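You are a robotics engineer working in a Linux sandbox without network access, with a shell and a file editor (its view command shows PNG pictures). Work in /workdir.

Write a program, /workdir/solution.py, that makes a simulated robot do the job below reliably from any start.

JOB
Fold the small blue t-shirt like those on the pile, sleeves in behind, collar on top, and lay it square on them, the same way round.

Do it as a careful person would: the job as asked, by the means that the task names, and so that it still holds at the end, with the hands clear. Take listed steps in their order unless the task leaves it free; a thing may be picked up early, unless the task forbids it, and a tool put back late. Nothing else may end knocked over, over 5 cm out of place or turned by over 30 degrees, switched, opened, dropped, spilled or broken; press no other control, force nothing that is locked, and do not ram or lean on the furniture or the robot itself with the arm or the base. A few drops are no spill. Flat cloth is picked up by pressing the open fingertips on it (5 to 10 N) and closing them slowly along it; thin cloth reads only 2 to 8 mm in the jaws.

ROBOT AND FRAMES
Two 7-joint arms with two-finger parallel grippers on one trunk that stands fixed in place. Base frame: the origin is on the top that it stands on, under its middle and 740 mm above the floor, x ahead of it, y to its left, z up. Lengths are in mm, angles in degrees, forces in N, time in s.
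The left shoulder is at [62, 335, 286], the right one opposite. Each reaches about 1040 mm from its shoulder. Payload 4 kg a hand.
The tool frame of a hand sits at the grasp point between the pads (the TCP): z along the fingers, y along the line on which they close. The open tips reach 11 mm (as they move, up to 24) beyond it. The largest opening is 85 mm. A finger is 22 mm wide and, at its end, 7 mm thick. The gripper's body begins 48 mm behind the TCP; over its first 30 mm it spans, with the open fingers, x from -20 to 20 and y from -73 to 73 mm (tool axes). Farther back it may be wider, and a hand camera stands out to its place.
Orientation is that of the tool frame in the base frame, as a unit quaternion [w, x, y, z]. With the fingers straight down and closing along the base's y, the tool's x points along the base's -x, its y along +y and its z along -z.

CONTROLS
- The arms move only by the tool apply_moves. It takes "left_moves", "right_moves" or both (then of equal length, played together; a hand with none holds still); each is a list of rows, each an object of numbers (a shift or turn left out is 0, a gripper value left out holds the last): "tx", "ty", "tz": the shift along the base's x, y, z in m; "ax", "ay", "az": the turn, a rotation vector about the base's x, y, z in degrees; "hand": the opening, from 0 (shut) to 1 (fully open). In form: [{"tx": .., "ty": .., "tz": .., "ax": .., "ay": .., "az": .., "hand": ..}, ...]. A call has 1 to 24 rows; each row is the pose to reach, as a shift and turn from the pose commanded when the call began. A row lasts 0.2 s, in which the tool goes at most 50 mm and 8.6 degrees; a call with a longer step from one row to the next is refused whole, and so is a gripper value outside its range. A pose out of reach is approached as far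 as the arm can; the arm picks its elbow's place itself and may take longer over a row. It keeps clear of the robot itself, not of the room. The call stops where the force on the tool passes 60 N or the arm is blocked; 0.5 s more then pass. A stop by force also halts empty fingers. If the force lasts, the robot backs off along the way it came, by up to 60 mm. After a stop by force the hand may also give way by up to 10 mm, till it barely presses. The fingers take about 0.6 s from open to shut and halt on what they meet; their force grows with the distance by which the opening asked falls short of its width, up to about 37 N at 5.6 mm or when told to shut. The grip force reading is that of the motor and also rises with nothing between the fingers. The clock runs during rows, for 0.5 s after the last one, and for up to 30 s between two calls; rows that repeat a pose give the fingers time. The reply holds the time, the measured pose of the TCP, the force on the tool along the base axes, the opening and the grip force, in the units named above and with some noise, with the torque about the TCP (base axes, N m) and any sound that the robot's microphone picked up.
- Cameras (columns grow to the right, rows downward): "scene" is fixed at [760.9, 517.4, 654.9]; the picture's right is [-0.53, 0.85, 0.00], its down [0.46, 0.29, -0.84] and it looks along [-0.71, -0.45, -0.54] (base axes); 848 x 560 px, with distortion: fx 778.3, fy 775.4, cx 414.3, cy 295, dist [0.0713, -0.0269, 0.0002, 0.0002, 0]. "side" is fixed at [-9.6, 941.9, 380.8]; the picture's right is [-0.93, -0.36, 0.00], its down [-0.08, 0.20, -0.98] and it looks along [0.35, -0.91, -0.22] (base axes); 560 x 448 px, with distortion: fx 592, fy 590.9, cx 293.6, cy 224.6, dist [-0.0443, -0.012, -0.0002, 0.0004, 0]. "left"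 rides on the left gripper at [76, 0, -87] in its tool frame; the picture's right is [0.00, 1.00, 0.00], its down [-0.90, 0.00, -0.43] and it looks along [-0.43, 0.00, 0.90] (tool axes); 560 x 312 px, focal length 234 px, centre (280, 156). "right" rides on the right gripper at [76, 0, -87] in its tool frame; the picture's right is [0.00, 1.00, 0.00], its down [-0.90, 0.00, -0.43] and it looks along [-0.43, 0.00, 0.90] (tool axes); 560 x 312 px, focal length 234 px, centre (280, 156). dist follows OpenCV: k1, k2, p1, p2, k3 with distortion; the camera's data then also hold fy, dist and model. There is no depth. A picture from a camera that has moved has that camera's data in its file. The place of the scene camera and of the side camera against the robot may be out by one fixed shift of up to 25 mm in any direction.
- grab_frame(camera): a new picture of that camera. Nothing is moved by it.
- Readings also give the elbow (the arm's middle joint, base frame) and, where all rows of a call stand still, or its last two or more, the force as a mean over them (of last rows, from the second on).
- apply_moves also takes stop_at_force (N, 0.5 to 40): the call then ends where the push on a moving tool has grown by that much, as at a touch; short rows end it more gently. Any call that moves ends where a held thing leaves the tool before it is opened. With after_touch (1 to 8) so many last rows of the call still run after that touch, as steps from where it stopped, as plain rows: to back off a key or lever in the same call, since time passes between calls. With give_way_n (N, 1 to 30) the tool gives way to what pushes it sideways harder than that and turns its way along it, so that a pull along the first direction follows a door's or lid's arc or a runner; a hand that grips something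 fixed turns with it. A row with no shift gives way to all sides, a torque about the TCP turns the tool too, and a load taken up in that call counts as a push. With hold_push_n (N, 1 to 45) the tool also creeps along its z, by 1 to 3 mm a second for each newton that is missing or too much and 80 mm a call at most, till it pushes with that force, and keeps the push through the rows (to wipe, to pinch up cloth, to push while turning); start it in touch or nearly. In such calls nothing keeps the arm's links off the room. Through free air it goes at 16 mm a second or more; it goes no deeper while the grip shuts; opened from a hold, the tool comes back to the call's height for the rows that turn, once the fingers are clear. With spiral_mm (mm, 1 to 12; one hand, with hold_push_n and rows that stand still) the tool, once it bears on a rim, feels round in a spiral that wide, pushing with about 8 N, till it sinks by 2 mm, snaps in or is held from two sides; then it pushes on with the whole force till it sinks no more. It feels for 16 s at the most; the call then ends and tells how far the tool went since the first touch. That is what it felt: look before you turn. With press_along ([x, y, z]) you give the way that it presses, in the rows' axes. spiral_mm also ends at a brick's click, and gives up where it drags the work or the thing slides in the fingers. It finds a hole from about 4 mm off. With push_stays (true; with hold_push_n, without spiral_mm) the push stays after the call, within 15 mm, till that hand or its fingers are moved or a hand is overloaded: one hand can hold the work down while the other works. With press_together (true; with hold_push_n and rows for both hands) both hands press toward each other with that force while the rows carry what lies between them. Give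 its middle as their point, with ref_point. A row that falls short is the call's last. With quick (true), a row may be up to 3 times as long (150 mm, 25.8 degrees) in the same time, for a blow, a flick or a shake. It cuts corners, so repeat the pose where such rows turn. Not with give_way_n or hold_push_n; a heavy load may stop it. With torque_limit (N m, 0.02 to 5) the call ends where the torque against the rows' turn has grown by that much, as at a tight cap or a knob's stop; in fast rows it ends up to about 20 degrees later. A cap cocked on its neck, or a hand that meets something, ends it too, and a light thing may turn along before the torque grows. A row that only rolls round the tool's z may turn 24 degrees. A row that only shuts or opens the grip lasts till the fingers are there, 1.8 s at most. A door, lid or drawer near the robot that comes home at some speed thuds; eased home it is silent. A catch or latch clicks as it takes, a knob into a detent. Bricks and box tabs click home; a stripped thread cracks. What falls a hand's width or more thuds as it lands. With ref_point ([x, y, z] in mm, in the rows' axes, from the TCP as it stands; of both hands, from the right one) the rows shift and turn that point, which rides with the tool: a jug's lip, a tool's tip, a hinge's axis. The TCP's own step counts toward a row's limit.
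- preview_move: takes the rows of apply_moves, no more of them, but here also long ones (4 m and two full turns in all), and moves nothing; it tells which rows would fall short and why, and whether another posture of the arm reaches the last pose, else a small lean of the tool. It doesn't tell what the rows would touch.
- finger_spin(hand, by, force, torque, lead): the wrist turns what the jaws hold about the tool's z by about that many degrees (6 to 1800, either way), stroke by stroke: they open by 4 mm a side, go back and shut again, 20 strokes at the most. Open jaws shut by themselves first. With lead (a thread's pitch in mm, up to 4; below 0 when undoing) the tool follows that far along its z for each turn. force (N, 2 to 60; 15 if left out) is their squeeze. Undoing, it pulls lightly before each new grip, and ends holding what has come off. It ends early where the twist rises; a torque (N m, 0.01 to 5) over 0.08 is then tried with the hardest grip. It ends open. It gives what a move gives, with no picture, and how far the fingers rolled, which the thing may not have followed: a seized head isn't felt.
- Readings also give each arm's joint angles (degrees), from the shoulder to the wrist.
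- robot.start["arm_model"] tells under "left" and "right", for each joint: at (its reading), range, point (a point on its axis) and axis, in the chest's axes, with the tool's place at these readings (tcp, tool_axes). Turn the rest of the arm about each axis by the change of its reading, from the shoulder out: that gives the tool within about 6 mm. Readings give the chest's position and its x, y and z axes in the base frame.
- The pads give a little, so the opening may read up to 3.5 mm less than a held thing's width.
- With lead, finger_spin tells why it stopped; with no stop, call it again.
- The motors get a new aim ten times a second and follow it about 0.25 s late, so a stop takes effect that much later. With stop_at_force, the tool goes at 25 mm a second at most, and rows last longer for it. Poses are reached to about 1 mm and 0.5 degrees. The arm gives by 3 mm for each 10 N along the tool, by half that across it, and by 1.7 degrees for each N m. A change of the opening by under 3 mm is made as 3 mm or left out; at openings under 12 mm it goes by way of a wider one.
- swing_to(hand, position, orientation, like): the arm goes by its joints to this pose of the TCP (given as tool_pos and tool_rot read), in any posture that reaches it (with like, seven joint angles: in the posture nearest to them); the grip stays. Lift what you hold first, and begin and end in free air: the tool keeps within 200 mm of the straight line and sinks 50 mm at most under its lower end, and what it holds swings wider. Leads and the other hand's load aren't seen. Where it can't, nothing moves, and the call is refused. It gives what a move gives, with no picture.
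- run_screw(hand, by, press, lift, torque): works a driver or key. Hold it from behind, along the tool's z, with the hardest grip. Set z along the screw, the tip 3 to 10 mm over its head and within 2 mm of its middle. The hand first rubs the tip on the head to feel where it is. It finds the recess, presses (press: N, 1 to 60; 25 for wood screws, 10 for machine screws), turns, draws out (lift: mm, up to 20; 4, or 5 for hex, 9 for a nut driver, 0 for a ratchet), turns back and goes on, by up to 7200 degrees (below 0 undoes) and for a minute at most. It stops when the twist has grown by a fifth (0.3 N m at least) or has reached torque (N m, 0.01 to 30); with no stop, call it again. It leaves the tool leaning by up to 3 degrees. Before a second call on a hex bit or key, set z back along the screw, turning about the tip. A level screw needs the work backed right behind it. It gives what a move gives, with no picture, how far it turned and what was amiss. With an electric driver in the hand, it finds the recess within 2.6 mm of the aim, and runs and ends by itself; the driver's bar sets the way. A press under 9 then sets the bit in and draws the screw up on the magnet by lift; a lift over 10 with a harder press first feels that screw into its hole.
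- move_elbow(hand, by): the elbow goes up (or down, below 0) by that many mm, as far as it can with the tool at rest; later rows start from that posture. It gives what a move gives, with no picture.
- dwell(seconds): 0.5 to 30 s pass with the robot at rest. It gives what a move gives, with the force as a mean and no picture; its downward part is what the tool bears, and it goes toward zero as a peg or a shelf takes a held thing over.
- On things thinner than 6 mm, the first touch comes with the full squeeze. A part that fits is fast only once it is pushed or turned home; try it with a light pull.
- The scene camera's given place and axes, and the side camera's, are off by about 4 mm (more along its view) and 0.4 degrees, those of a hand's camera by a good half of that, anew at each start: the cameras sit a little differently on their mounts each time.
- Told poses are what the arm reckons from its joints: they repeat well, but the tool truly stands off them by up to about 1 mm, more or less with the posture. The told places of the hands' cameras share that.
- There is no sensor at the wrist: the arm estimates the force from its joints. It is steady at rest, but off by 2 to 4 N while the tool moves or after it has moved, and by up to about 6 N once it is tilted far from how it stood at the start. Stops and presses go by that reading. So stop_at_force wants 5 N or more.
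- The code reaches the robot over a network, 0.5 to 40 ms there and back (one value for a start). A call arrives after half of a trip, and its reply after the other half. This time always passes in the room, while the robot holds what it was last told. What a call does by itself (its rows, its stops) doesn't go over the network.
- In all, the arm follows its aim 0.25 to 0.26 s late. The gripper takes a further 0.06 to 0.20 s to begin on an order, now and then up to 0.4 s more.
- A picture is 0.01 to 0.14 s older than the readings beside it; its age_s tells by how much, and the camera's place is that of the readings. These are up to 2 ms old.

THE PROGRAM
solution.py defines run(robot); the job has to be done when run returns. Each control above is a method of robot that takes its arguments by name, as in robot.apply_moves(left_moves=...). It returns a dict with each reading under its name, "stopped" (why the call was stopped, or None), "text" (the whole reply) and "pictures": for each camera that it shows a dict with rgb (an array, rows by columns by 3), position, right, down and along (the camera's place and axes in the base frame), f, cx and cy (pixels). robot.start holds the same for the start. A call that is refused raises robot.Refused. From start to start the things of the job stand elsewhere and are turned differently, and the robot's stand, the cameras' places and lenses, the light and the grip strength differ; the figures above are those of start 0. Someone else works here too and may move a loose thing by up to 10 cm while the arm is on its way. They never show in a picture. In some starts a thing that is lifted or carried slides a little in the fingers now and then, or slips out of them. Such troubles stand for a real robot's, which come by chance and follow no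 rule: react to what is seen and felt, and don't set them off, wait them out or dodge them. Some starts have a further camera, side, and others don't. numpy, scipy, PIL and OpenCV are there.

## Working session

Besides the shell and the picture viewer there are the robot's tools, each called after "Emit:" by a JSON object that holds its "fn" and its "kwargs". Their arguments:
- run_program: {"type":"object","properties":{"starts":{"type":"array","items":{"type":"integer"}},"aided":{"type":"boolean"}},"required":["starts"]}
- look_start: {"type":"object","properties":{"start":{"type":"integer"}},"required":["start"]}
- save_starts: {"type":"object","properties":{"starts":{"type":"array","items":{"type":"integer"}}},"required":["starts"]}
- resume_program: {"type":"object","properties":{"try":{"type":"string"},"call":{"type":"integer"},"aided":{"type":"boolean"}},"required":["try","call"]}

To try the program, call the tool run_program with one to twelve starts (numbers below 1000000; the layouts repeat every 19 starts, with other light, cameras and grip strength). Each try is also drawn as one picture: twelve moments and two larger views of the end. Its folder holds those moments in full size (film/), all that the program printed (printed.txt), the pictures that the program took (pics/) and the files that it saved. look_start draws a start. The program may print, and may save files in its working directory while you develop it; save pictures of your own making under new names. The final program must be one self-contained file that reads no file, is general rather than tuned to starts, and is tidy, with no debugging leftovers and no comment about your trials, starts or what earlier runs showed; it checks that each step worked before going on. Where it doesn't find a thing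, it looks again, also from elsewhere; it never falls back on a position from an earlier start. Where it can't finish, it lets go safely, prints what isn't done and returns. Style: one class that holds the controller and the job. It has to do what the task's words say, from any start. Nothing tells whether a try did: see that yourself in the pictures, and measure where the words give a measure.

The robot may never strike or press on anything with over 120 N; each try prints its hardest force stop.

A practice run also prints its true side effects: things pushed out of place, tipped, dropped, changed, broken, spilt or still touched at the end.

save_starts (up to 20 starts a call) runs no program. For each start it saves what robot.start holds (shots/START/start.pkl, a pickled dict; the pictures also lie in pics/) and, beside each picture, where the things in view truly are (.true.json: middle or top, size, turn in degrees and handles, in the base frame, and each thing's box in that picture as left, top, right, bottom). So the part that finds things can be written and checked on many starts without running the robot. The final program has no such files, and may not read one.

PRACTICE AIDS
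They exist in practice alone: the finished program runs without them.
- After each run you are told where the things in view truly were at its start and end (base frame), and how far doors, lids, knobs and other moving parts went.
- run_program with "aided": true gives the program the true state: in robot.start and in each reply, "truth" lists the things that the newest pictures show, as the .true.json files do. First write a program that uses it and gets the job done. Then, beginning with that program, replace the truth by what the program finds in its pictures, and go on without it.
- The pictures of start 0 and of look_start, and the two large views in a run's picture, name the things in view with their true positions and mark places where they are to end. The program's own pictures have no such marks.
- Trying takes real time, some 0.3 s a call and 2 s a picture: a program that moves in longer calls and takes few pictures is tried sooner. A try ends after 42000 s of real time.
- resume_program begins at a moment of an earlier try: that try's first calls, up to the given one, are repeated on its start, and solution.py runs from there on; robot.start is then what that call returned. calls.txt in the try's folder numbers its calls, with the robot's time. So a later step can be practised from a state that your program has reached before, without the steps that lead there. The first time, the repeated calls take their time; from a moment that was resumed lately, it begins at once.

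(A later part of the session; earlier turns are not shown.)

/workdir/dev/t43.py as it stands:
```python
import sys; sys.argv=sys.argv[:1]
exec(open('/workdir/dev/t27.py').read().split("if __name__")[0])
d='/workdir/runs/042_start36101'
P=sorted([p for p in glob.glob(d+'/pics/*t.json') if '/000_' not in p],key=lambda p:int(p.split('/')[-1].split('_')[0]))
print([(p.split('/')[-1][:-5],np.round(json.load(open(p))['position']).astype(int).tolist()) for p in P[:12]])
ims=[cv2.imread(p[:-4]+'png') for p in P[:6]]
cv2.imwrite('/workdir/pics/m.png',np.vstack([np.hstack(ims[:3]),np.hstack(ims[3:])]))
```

View /workdir/pics/m.png

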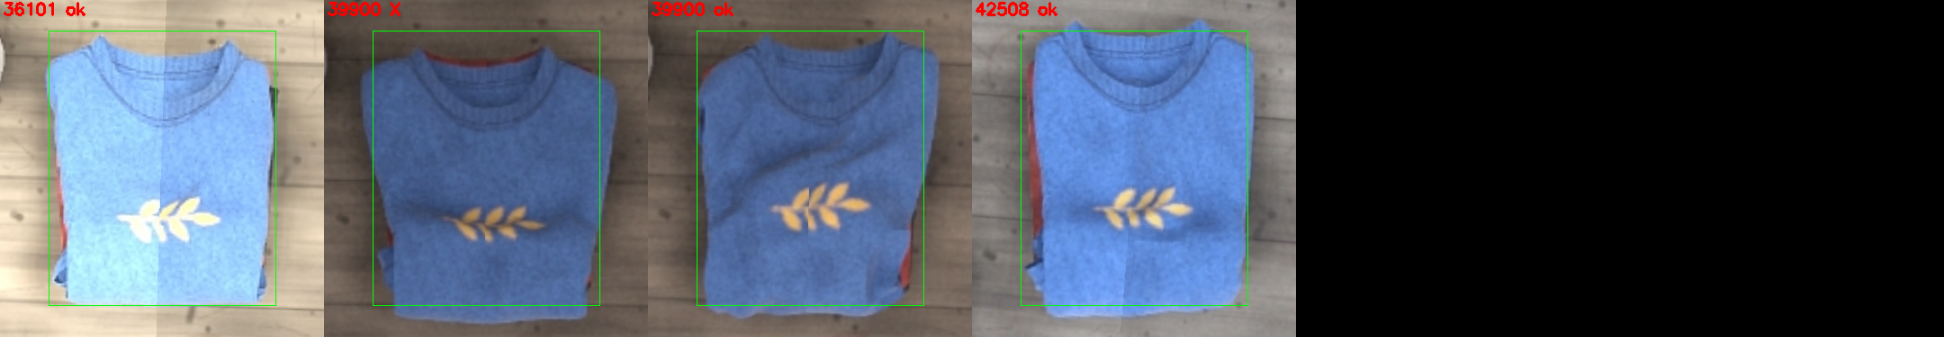

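View /workdir/runs/043_start36101/film.png

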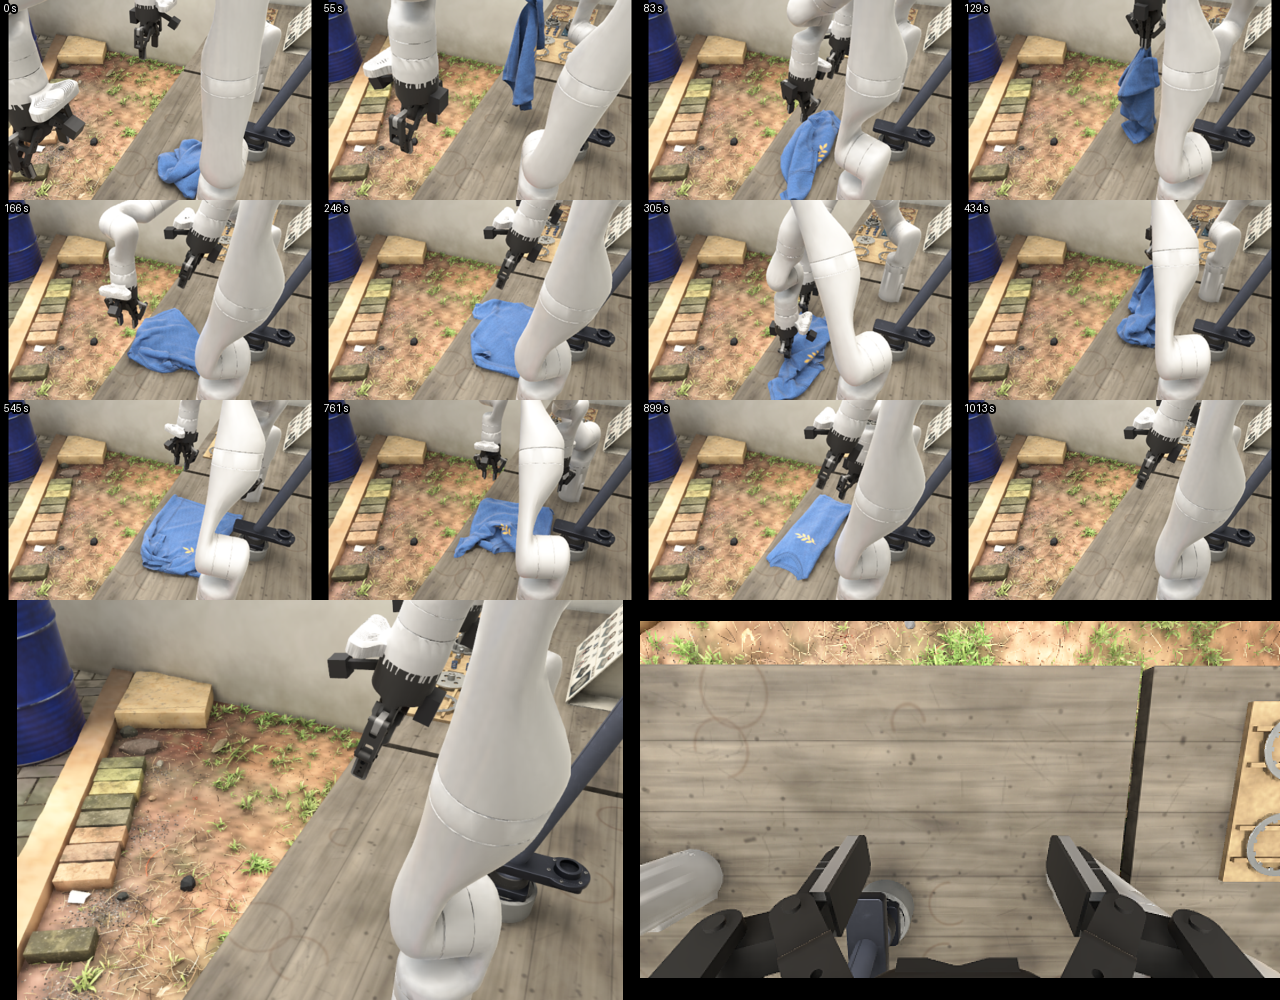

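```bash
cd /workdir/runs; for d in 043_* 042_* 040_*; do echo $d $(stat -c %y $d/film.png | cut -c9-16) $(ls -tr --time-style=+%d_%H:%M -l $d/pics | sed -n '2p;$p' | awk '{print $6}') $(wc -l < $d/calls.txt); done; stat -c '%y %n' ../dev/solution_04*.py ../dev/t43.py; nproc; uptime
```

```text
043_start36101 01 00:00 01_00:00 01_00:00 486
043_start39900 01 00:00 01_00:00 01_00:00 407
043_start42508 01 00:00 01_00:00 01_00:00 228
042_start20908 01 00:00 01_00:00 01_00:00 262
042_start22803 01 00:00 01_00:00 01_00:00 372
042_start24704 01 00:00 01_00:00 01_00:00 383
042_start26606 01 00:00 01_00:00 01_00:00 192
042_start28511 01 00:00 01_00:00 01_00:00 429
042_start30413 01 00:00 01_00:00 01_00:00 274
042_start32316 01 00:00 01_00:00 01_00:00 342
042_start34202 01 00:00 01_00:00 01_00:00 291
042_start36101 01 00:00 01_00:00 01_00:00 113
042_start38014 01 00:00 01_00:00 01_00:00 461
040_start10015 01 00:00 01_00:00 01_00:00 233
040_start11006 01 00:00 01_00:00 01_00:00 225
040_start12017 01 00:00 01_00:00 01_00:00 1291
040_start13011 01 00:00 01_00:00 01_00:00 404
040_start2002 01 00:00 01_00:00 01_00:00 199
040_start3010 01 00:00 01_00:00 01_00:00 849
040_start4019 01 00:00 01_00:00 01_00:00 175
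040_start5009 01 00:00 01_00:00 01_00:00 983
040_start6020 01 00:00 01_00:00 01_00:00 157
040_start7010 01 00:00 01_00:00 01_00:00 203
040_start8018 01 00:00 01_00:00 01_00:00 213
040_start9020 01 00:00 01_00:00 01_00:00 168
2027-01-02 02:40:51.672594202 +0000 ../dev/solution_040.py
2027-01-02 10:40:25.643871680 +0000 ../dev/solution_042.py
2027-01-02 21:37:42.789025463 +0000 ../dev/solution_043.py
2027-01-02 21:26:14.251004233 +0000 ../dev/t43.py
2
 01:22:00 up 1 day, 11:01,  0 users,  load average: 0.20, 0.05, 0.02
```

Emit:
{"fn": "run_program", "kwargs": {"starts": [45113,47718,50322,52927,55533,58138,60742,65934]}}

```text
start 45113: the program ran to its end; ended at 388 s after 191 calls; force stops 0; side effects: none; picture: runs/044_start45113/film.png
truly, at the start (base frame, mm): small blue t-shirt middle [202.0, 132.0, 26.0], its own corners (two of the hem, then the upper outer ends) [[185.0, 140.0, 1.0], [212.0, 79.0, 1.0], [230.0, 41.0, 5.0], [144.0, 212.0, 1.0]], the middle of its top edge [189.0, 18.0, 1.0], 24% lying open; folded old t-shirt middle [214.0, 520.0, 31.0], turned 91.0 degrees; folded old t-shirt middle [215.0, 528.0, 10.0], turned 89.0 degrees
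truly, at the end (base frame, mm): small blue t-shirt middle [245.0, 521.0, 57.0], its own corners (two of the hem, then the upper outer ends) [[273.0, 477.0, 68.0], [308.0, 556.0, 61.0], [164.0, 576.0, 50.0], [172.0, 539.0, 48.0]], the middle of its top edge [115.0, 513.0, 44.0], 28% lying open

start 47718: the program ran to its end; ended at 1203 s after 560 calls; force stops 0; side effects: none; picture: runs/044_start47718/film.png
truly, at the start (base frame, mm): small blue t-shirt middle [234.0, 135.0, 26.0], its own corners (two of the hem, then the upper outer ends) [[217.0, 145.0, 1.0], [241.0, 82.0, 1.0], [256.0, 43.0, 5.0], [181.0, 219.0, 1.0]], the middle of its top edge [215.0, 22.0, 1.0], 24% lying open; folded old t-shirt middle [164.0, 520.0, 31.0], turned 91.0 degrees; folded old t-shirt middle [164.0, 528.0, 10.0], turned 89.0 degrees
truly, at the end (base frame, mm): small blue t-shirt middle [196.0, 523.0, 57.0], its own corners (two of the hem, then the upper outer ends) [[250.0, 470.0, 63.0], [251.0, 568.0, 68.0], [119.0, 560.0, 66.0], [120.0, 539.0, 43.0]], the middle of its top edge [65.0, 499.0, 43.0], 28% lying open
The fold did not come out neatly: beginning again.

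start 50322: the program ran to its end; ended at 869 s after 401 calls; force stops 0; side effects: none; picture: runs/044_start50322/film.png
truly, at the start (base frame, mm): small blue t-shirt middle [206.0, 120.0, 26.0], its own corners (two of the hem, then the upper outer ends) [[190.0, 130.0, 1.0], [211.0, 67.0, 1.0], [225.0, 27.0, 5.0], [157.0, 206.0, 1.0]], the middle of its top edge [183.0, 8.0, 1.0], 23% lying open; folded old t-shirt middle [164.0, 520.0, 31.0], turned 91.0 degrees; folded old t-shirt middle [165.0, 528.0, 10.0], turned 89.0 degrees
truly, at the end (base frame, mm): small blue t-shirt middle [191.0, 525.0, 58.0], its own corners (two of the hem, then the upper outer ends) [[230.0, 466.0, 65.0], [232.0, 558.0, 64.0], [122.0, 557.0, 54.0], [130.0, 558.0, 43.0]], the middle of its top edge [57.0, 513.0, 43.0], 29% lying open
The fold did not come out neatly: beginning again.

start 52927: the program ran to its end; ended at 950 s after 453 calls; force stops 0; side effects: none; picture: runs/044_start52927/film.png
truly, at the start (base frame, mm): small blue t-shirt middle [249.0, 219.0, 26.0], its own corners (two of the hem, then the upper outer ends) [[231.0, 225.0, 1.0], [267.0, 169.0, 1.0], [291.0, 134.0, 5.0], [180.0, 289.0, 1.0]], the middle of its top edge [254.0, 104.0, 1.0], 24% lying open; folded old t-shirt middle [164.0, 520.0, 31.0], turned 91.0 degrees; folded old t-shirt middle [165.0, 528.0, 10.0], turned 89.0 degrees
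truly, at the end (base frame, mm): small blue t-shirt middle [201.0, 513.0, 56.0], its own corners (two of the hem, then the upper outer ends) [[252.0, 477.0, 67.0], [259.0, 574.0, 66.0], [138.0, 537.0, 58.0], [106.0, 522.0, 43.0]], the middle of its top edge [73.0, 507.0, 43.0], 28% lying open
The fold did not come out neatly: beginning again.

start 55533: the program ran to its end; ended at 488 s after 234 calls; force stops 0; side effects: none; picture: runs/044_start55533/film.png
truly, at the start (base frame, mm): small blue t-shirt middle [139.0, 140.0, 26.0], its own corners (two of the hem, then the upper outer ends) [[121.0, 146.0, 1.0], [157.0, 89.0, 1.0], [180.0, 54.0, 5.0], [71.0, 211.0, 1.0]], the middle of its top edge [143.0, 25.0, 1.0], 24% lying open; folded old t-shirt middle [164.0, 520.0, 31.0], turned 91.0 degrees
truly, at the end (base frame, mm): small blue t-shirt middle [204.0, 522.0, 58.0], its own corners (two of the hem, then the upper outer ends) [[236.0, 472.0, 73.0], [235.0, 573.0, 68.0], [178.0, 570.0, 66.0], [142.0, 536.0, 43.0]], the middle of its top edge [72.0, 511.0, 43.0], 27% lying open

start 58138: the program ran to its end; ended at 327 s after 168 calls; force stops 0; side effects: none; picture: runs/044_start58138/film.png
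truly, at the start (base frame, mm): small blue t-shirt middle [254.0, 179.0, 26.0], its own corners (two of the hem, then the upper outer ends) [[236.0, 184.0, 1.0], [273.0, 129.0, 1.0], [297.0, 94.0, 5.0], [184.0, 249.0, 1.0]], the middle of its top edge [260.0, 64.0, 1.0], 24% lying open; folded old t-shirt middle [164.0, 520.0, 31.0], turned 91.0 degrees; folded old t-shirt middle [165.0, 528.0, 10.0], turned 89.0 degrees
truly, at the end (base frame, mm): small blue t-shirt middle [194.0, 533.0, 58.0], its own corners (two of the hem, then the upper outer ends) [[213.0, 498.0, 69.0], [231.0, 573.0, 68.0], [145.0, 584.0, 66.0], [132.0, 555.0, 43.0]], the middle of its top edge [62.0, 522.0, 43.0], 27% lying open

start 60742: the program ran to its end; ended at 730 s after 356 calls; force stops 0; side effects: none; picture: runs/044_start60742/film.png
truly, at the start (base frame, mm): small blue t-shirt middle [255.0, 110.0, 26.0], its own corners (two of the hem, then the upper outer ends) [[240.0, 122.0, 1.0], [252.0, 56.0, 1.0], [260.0, 15.0, 5.0], [218.0, 201.0, 1.0]], the middle of its top edge [215.0, 2.0, 1.0], 24% lying open; folded old t-shirt middle [164.0, 520.0, 31.0], turned 91.0 degrees; folded old t-shirt middle [165.0, 528.0, 10.0], turned 89.0 degrees
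truly, at the end (base frame, mm): small blue t-shirt middle [194.0, 525.0, 59.0], its own corners (two of the hem, then the upper outer ends) [[252.0, 486.0, 61.0], [232.0, 553.0, 66.0], [165.0, 585.0, 61.0], [124.0, 540.0, 56.0]], the middle of its top edge [66.0, 526.0, 43.0], 25% lying open

start 65934: the program ran to its end; ended at 1482 s after 704 calls; force stops 0; side effects: none; picture: runs/044_start65934/film.png
truly, at the start (base frame, mm): small blue t-shirt middle [261.0, 206.0, 26.0], its own corners (two of the hem, then the upper outer ends) [[242.0, 210.0, 1.0], [283.0, 158.0, 1.0], [310.0, 125.0, 5.0], [185.0, 270.0, 1.0]], the middle of its top edge [277.0, 92.0, 1.0], 23% lying open; folded old t-shirt middle [164.0, 520.0, 31.0], turned 91.0 degrees; folded old t-shirt middle [164.0, 528.0, 10.0], turned 89.0 degrees
truly, at the end (base frame, mm): small blue t-shirt middle [204.0, 519.0, 57.0], its own corners (two of the hem, then the upper outer ends) [[209.0, 470.0, 59.0], [239.0, 562.0, 73.0], [131.0, 543.0, 43.0], [137.0, 531.0, 46.0]], the middle of its top edge [80.0, 505.0, 43.0], 28% lying open
The fold did not come out neatly: beginning again.
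The fold did not come out neatly: beginning again.
```

```bash
cd /workdir/dev; timeout 90 python3 t27.py 044 last; cmp ../solution.py solution_043.py && echo same
```

```text
45113 True pile [220, 519, -179] h43 [-2, -1] -2 size [-1, 1] beyond [-1, 1, -1, 1] misfit [-11, 6] bulge 6 motif [-5, -36] thick 37 collar 10
47718 True pile [170, 522, 181] h44 [-1, -4] 1 size [3, 1] beyond [-2, -4, 4, 6] misfit [-9, 5] bulge 9 motif [-6, -36] thick 37 collar 13
50322 True pile [164, 522, 181] h40 [1, 1] 0 size [12, 7] beyond [7, 3, 5, 4] misfit [-14, 7] bulge 8 motif [9, -40] thick 41 collar 3
52927 True pile [166, 517, -179] h40 [-4, -8] 1 size [11, 0] beyond [-2, -7, 13, 8] misfit [-12, 9] bulge 13 motif [1, -30] thick 37 collar 3
55533 True pile [164, 516, -179] h42 [-1, -7] 3 size [3, -10] beyond [0, -13, 3, 3] misfit [-13, 1] bulge 7 motif [4, -44] thick 47 collar 2
58138 True pile [166, 520, -179] h45 [11, 1] -1 size [-4, -7] beyond [10, -5, -14, -2] misfit [-13, 2] bulge 8 motif [-2, -42] thick 42 collar 6
60742 True pile [166, 523, 182] h48 [2, -1] -2 size [-6, -8] beyond [-3, -6, -3, -2] misfit [-16, 1] bulge 9 motif [-1, -42] thick 42 collar 8
65934 True pile [167, 516, 181] h41 [-2, -12] 0 size [8, -3] beyond [1, -13, 7, 11] misfit [-13, 6] bulge 9 motif [-1, -29] thick 35 collar 10
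same
```

View /workdir/pics/m.png

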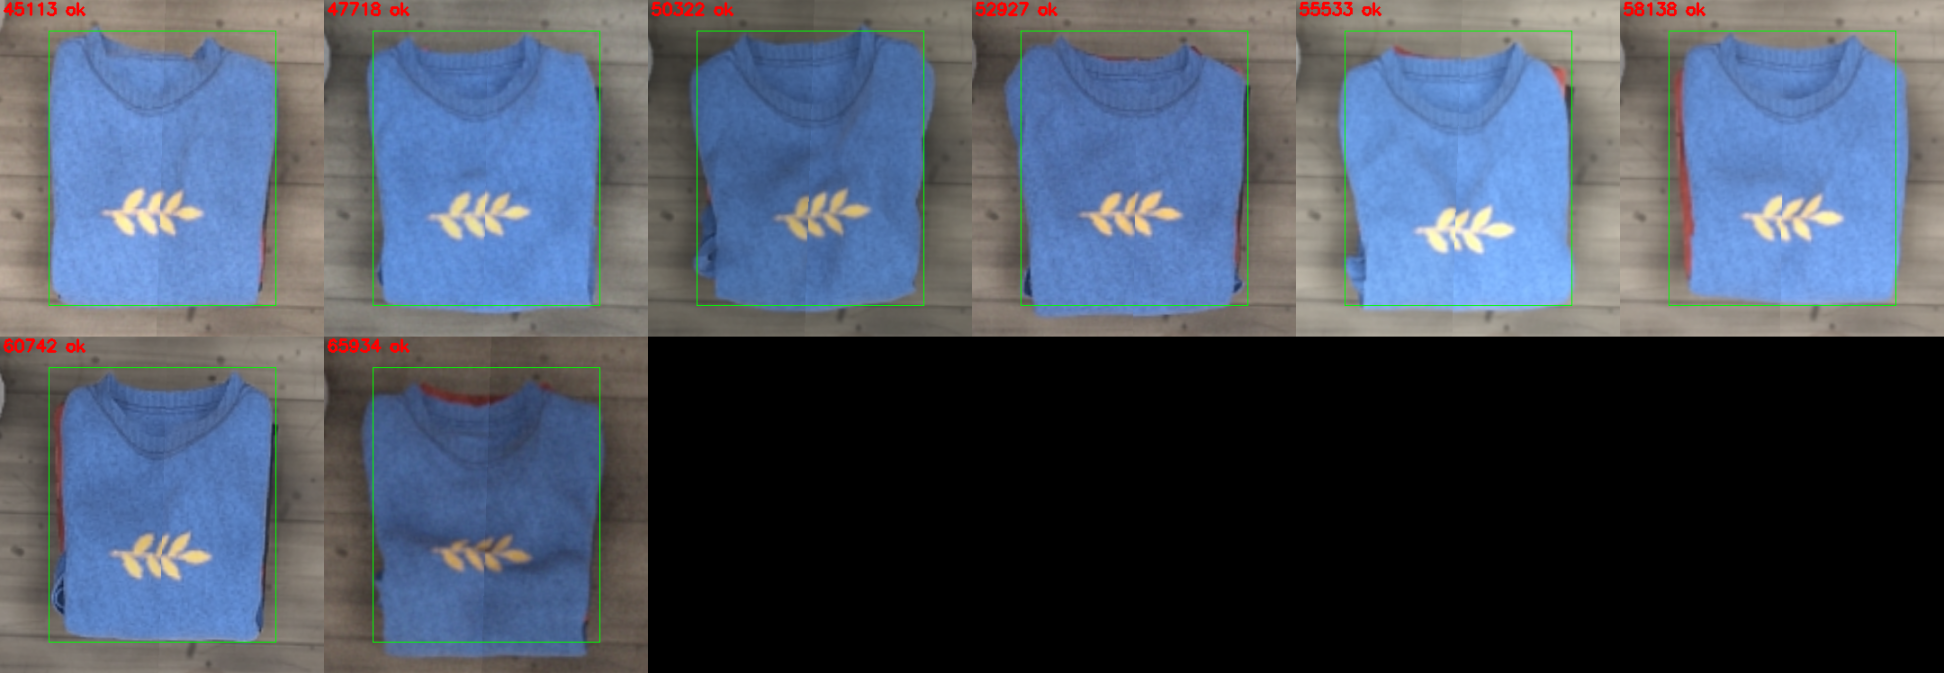

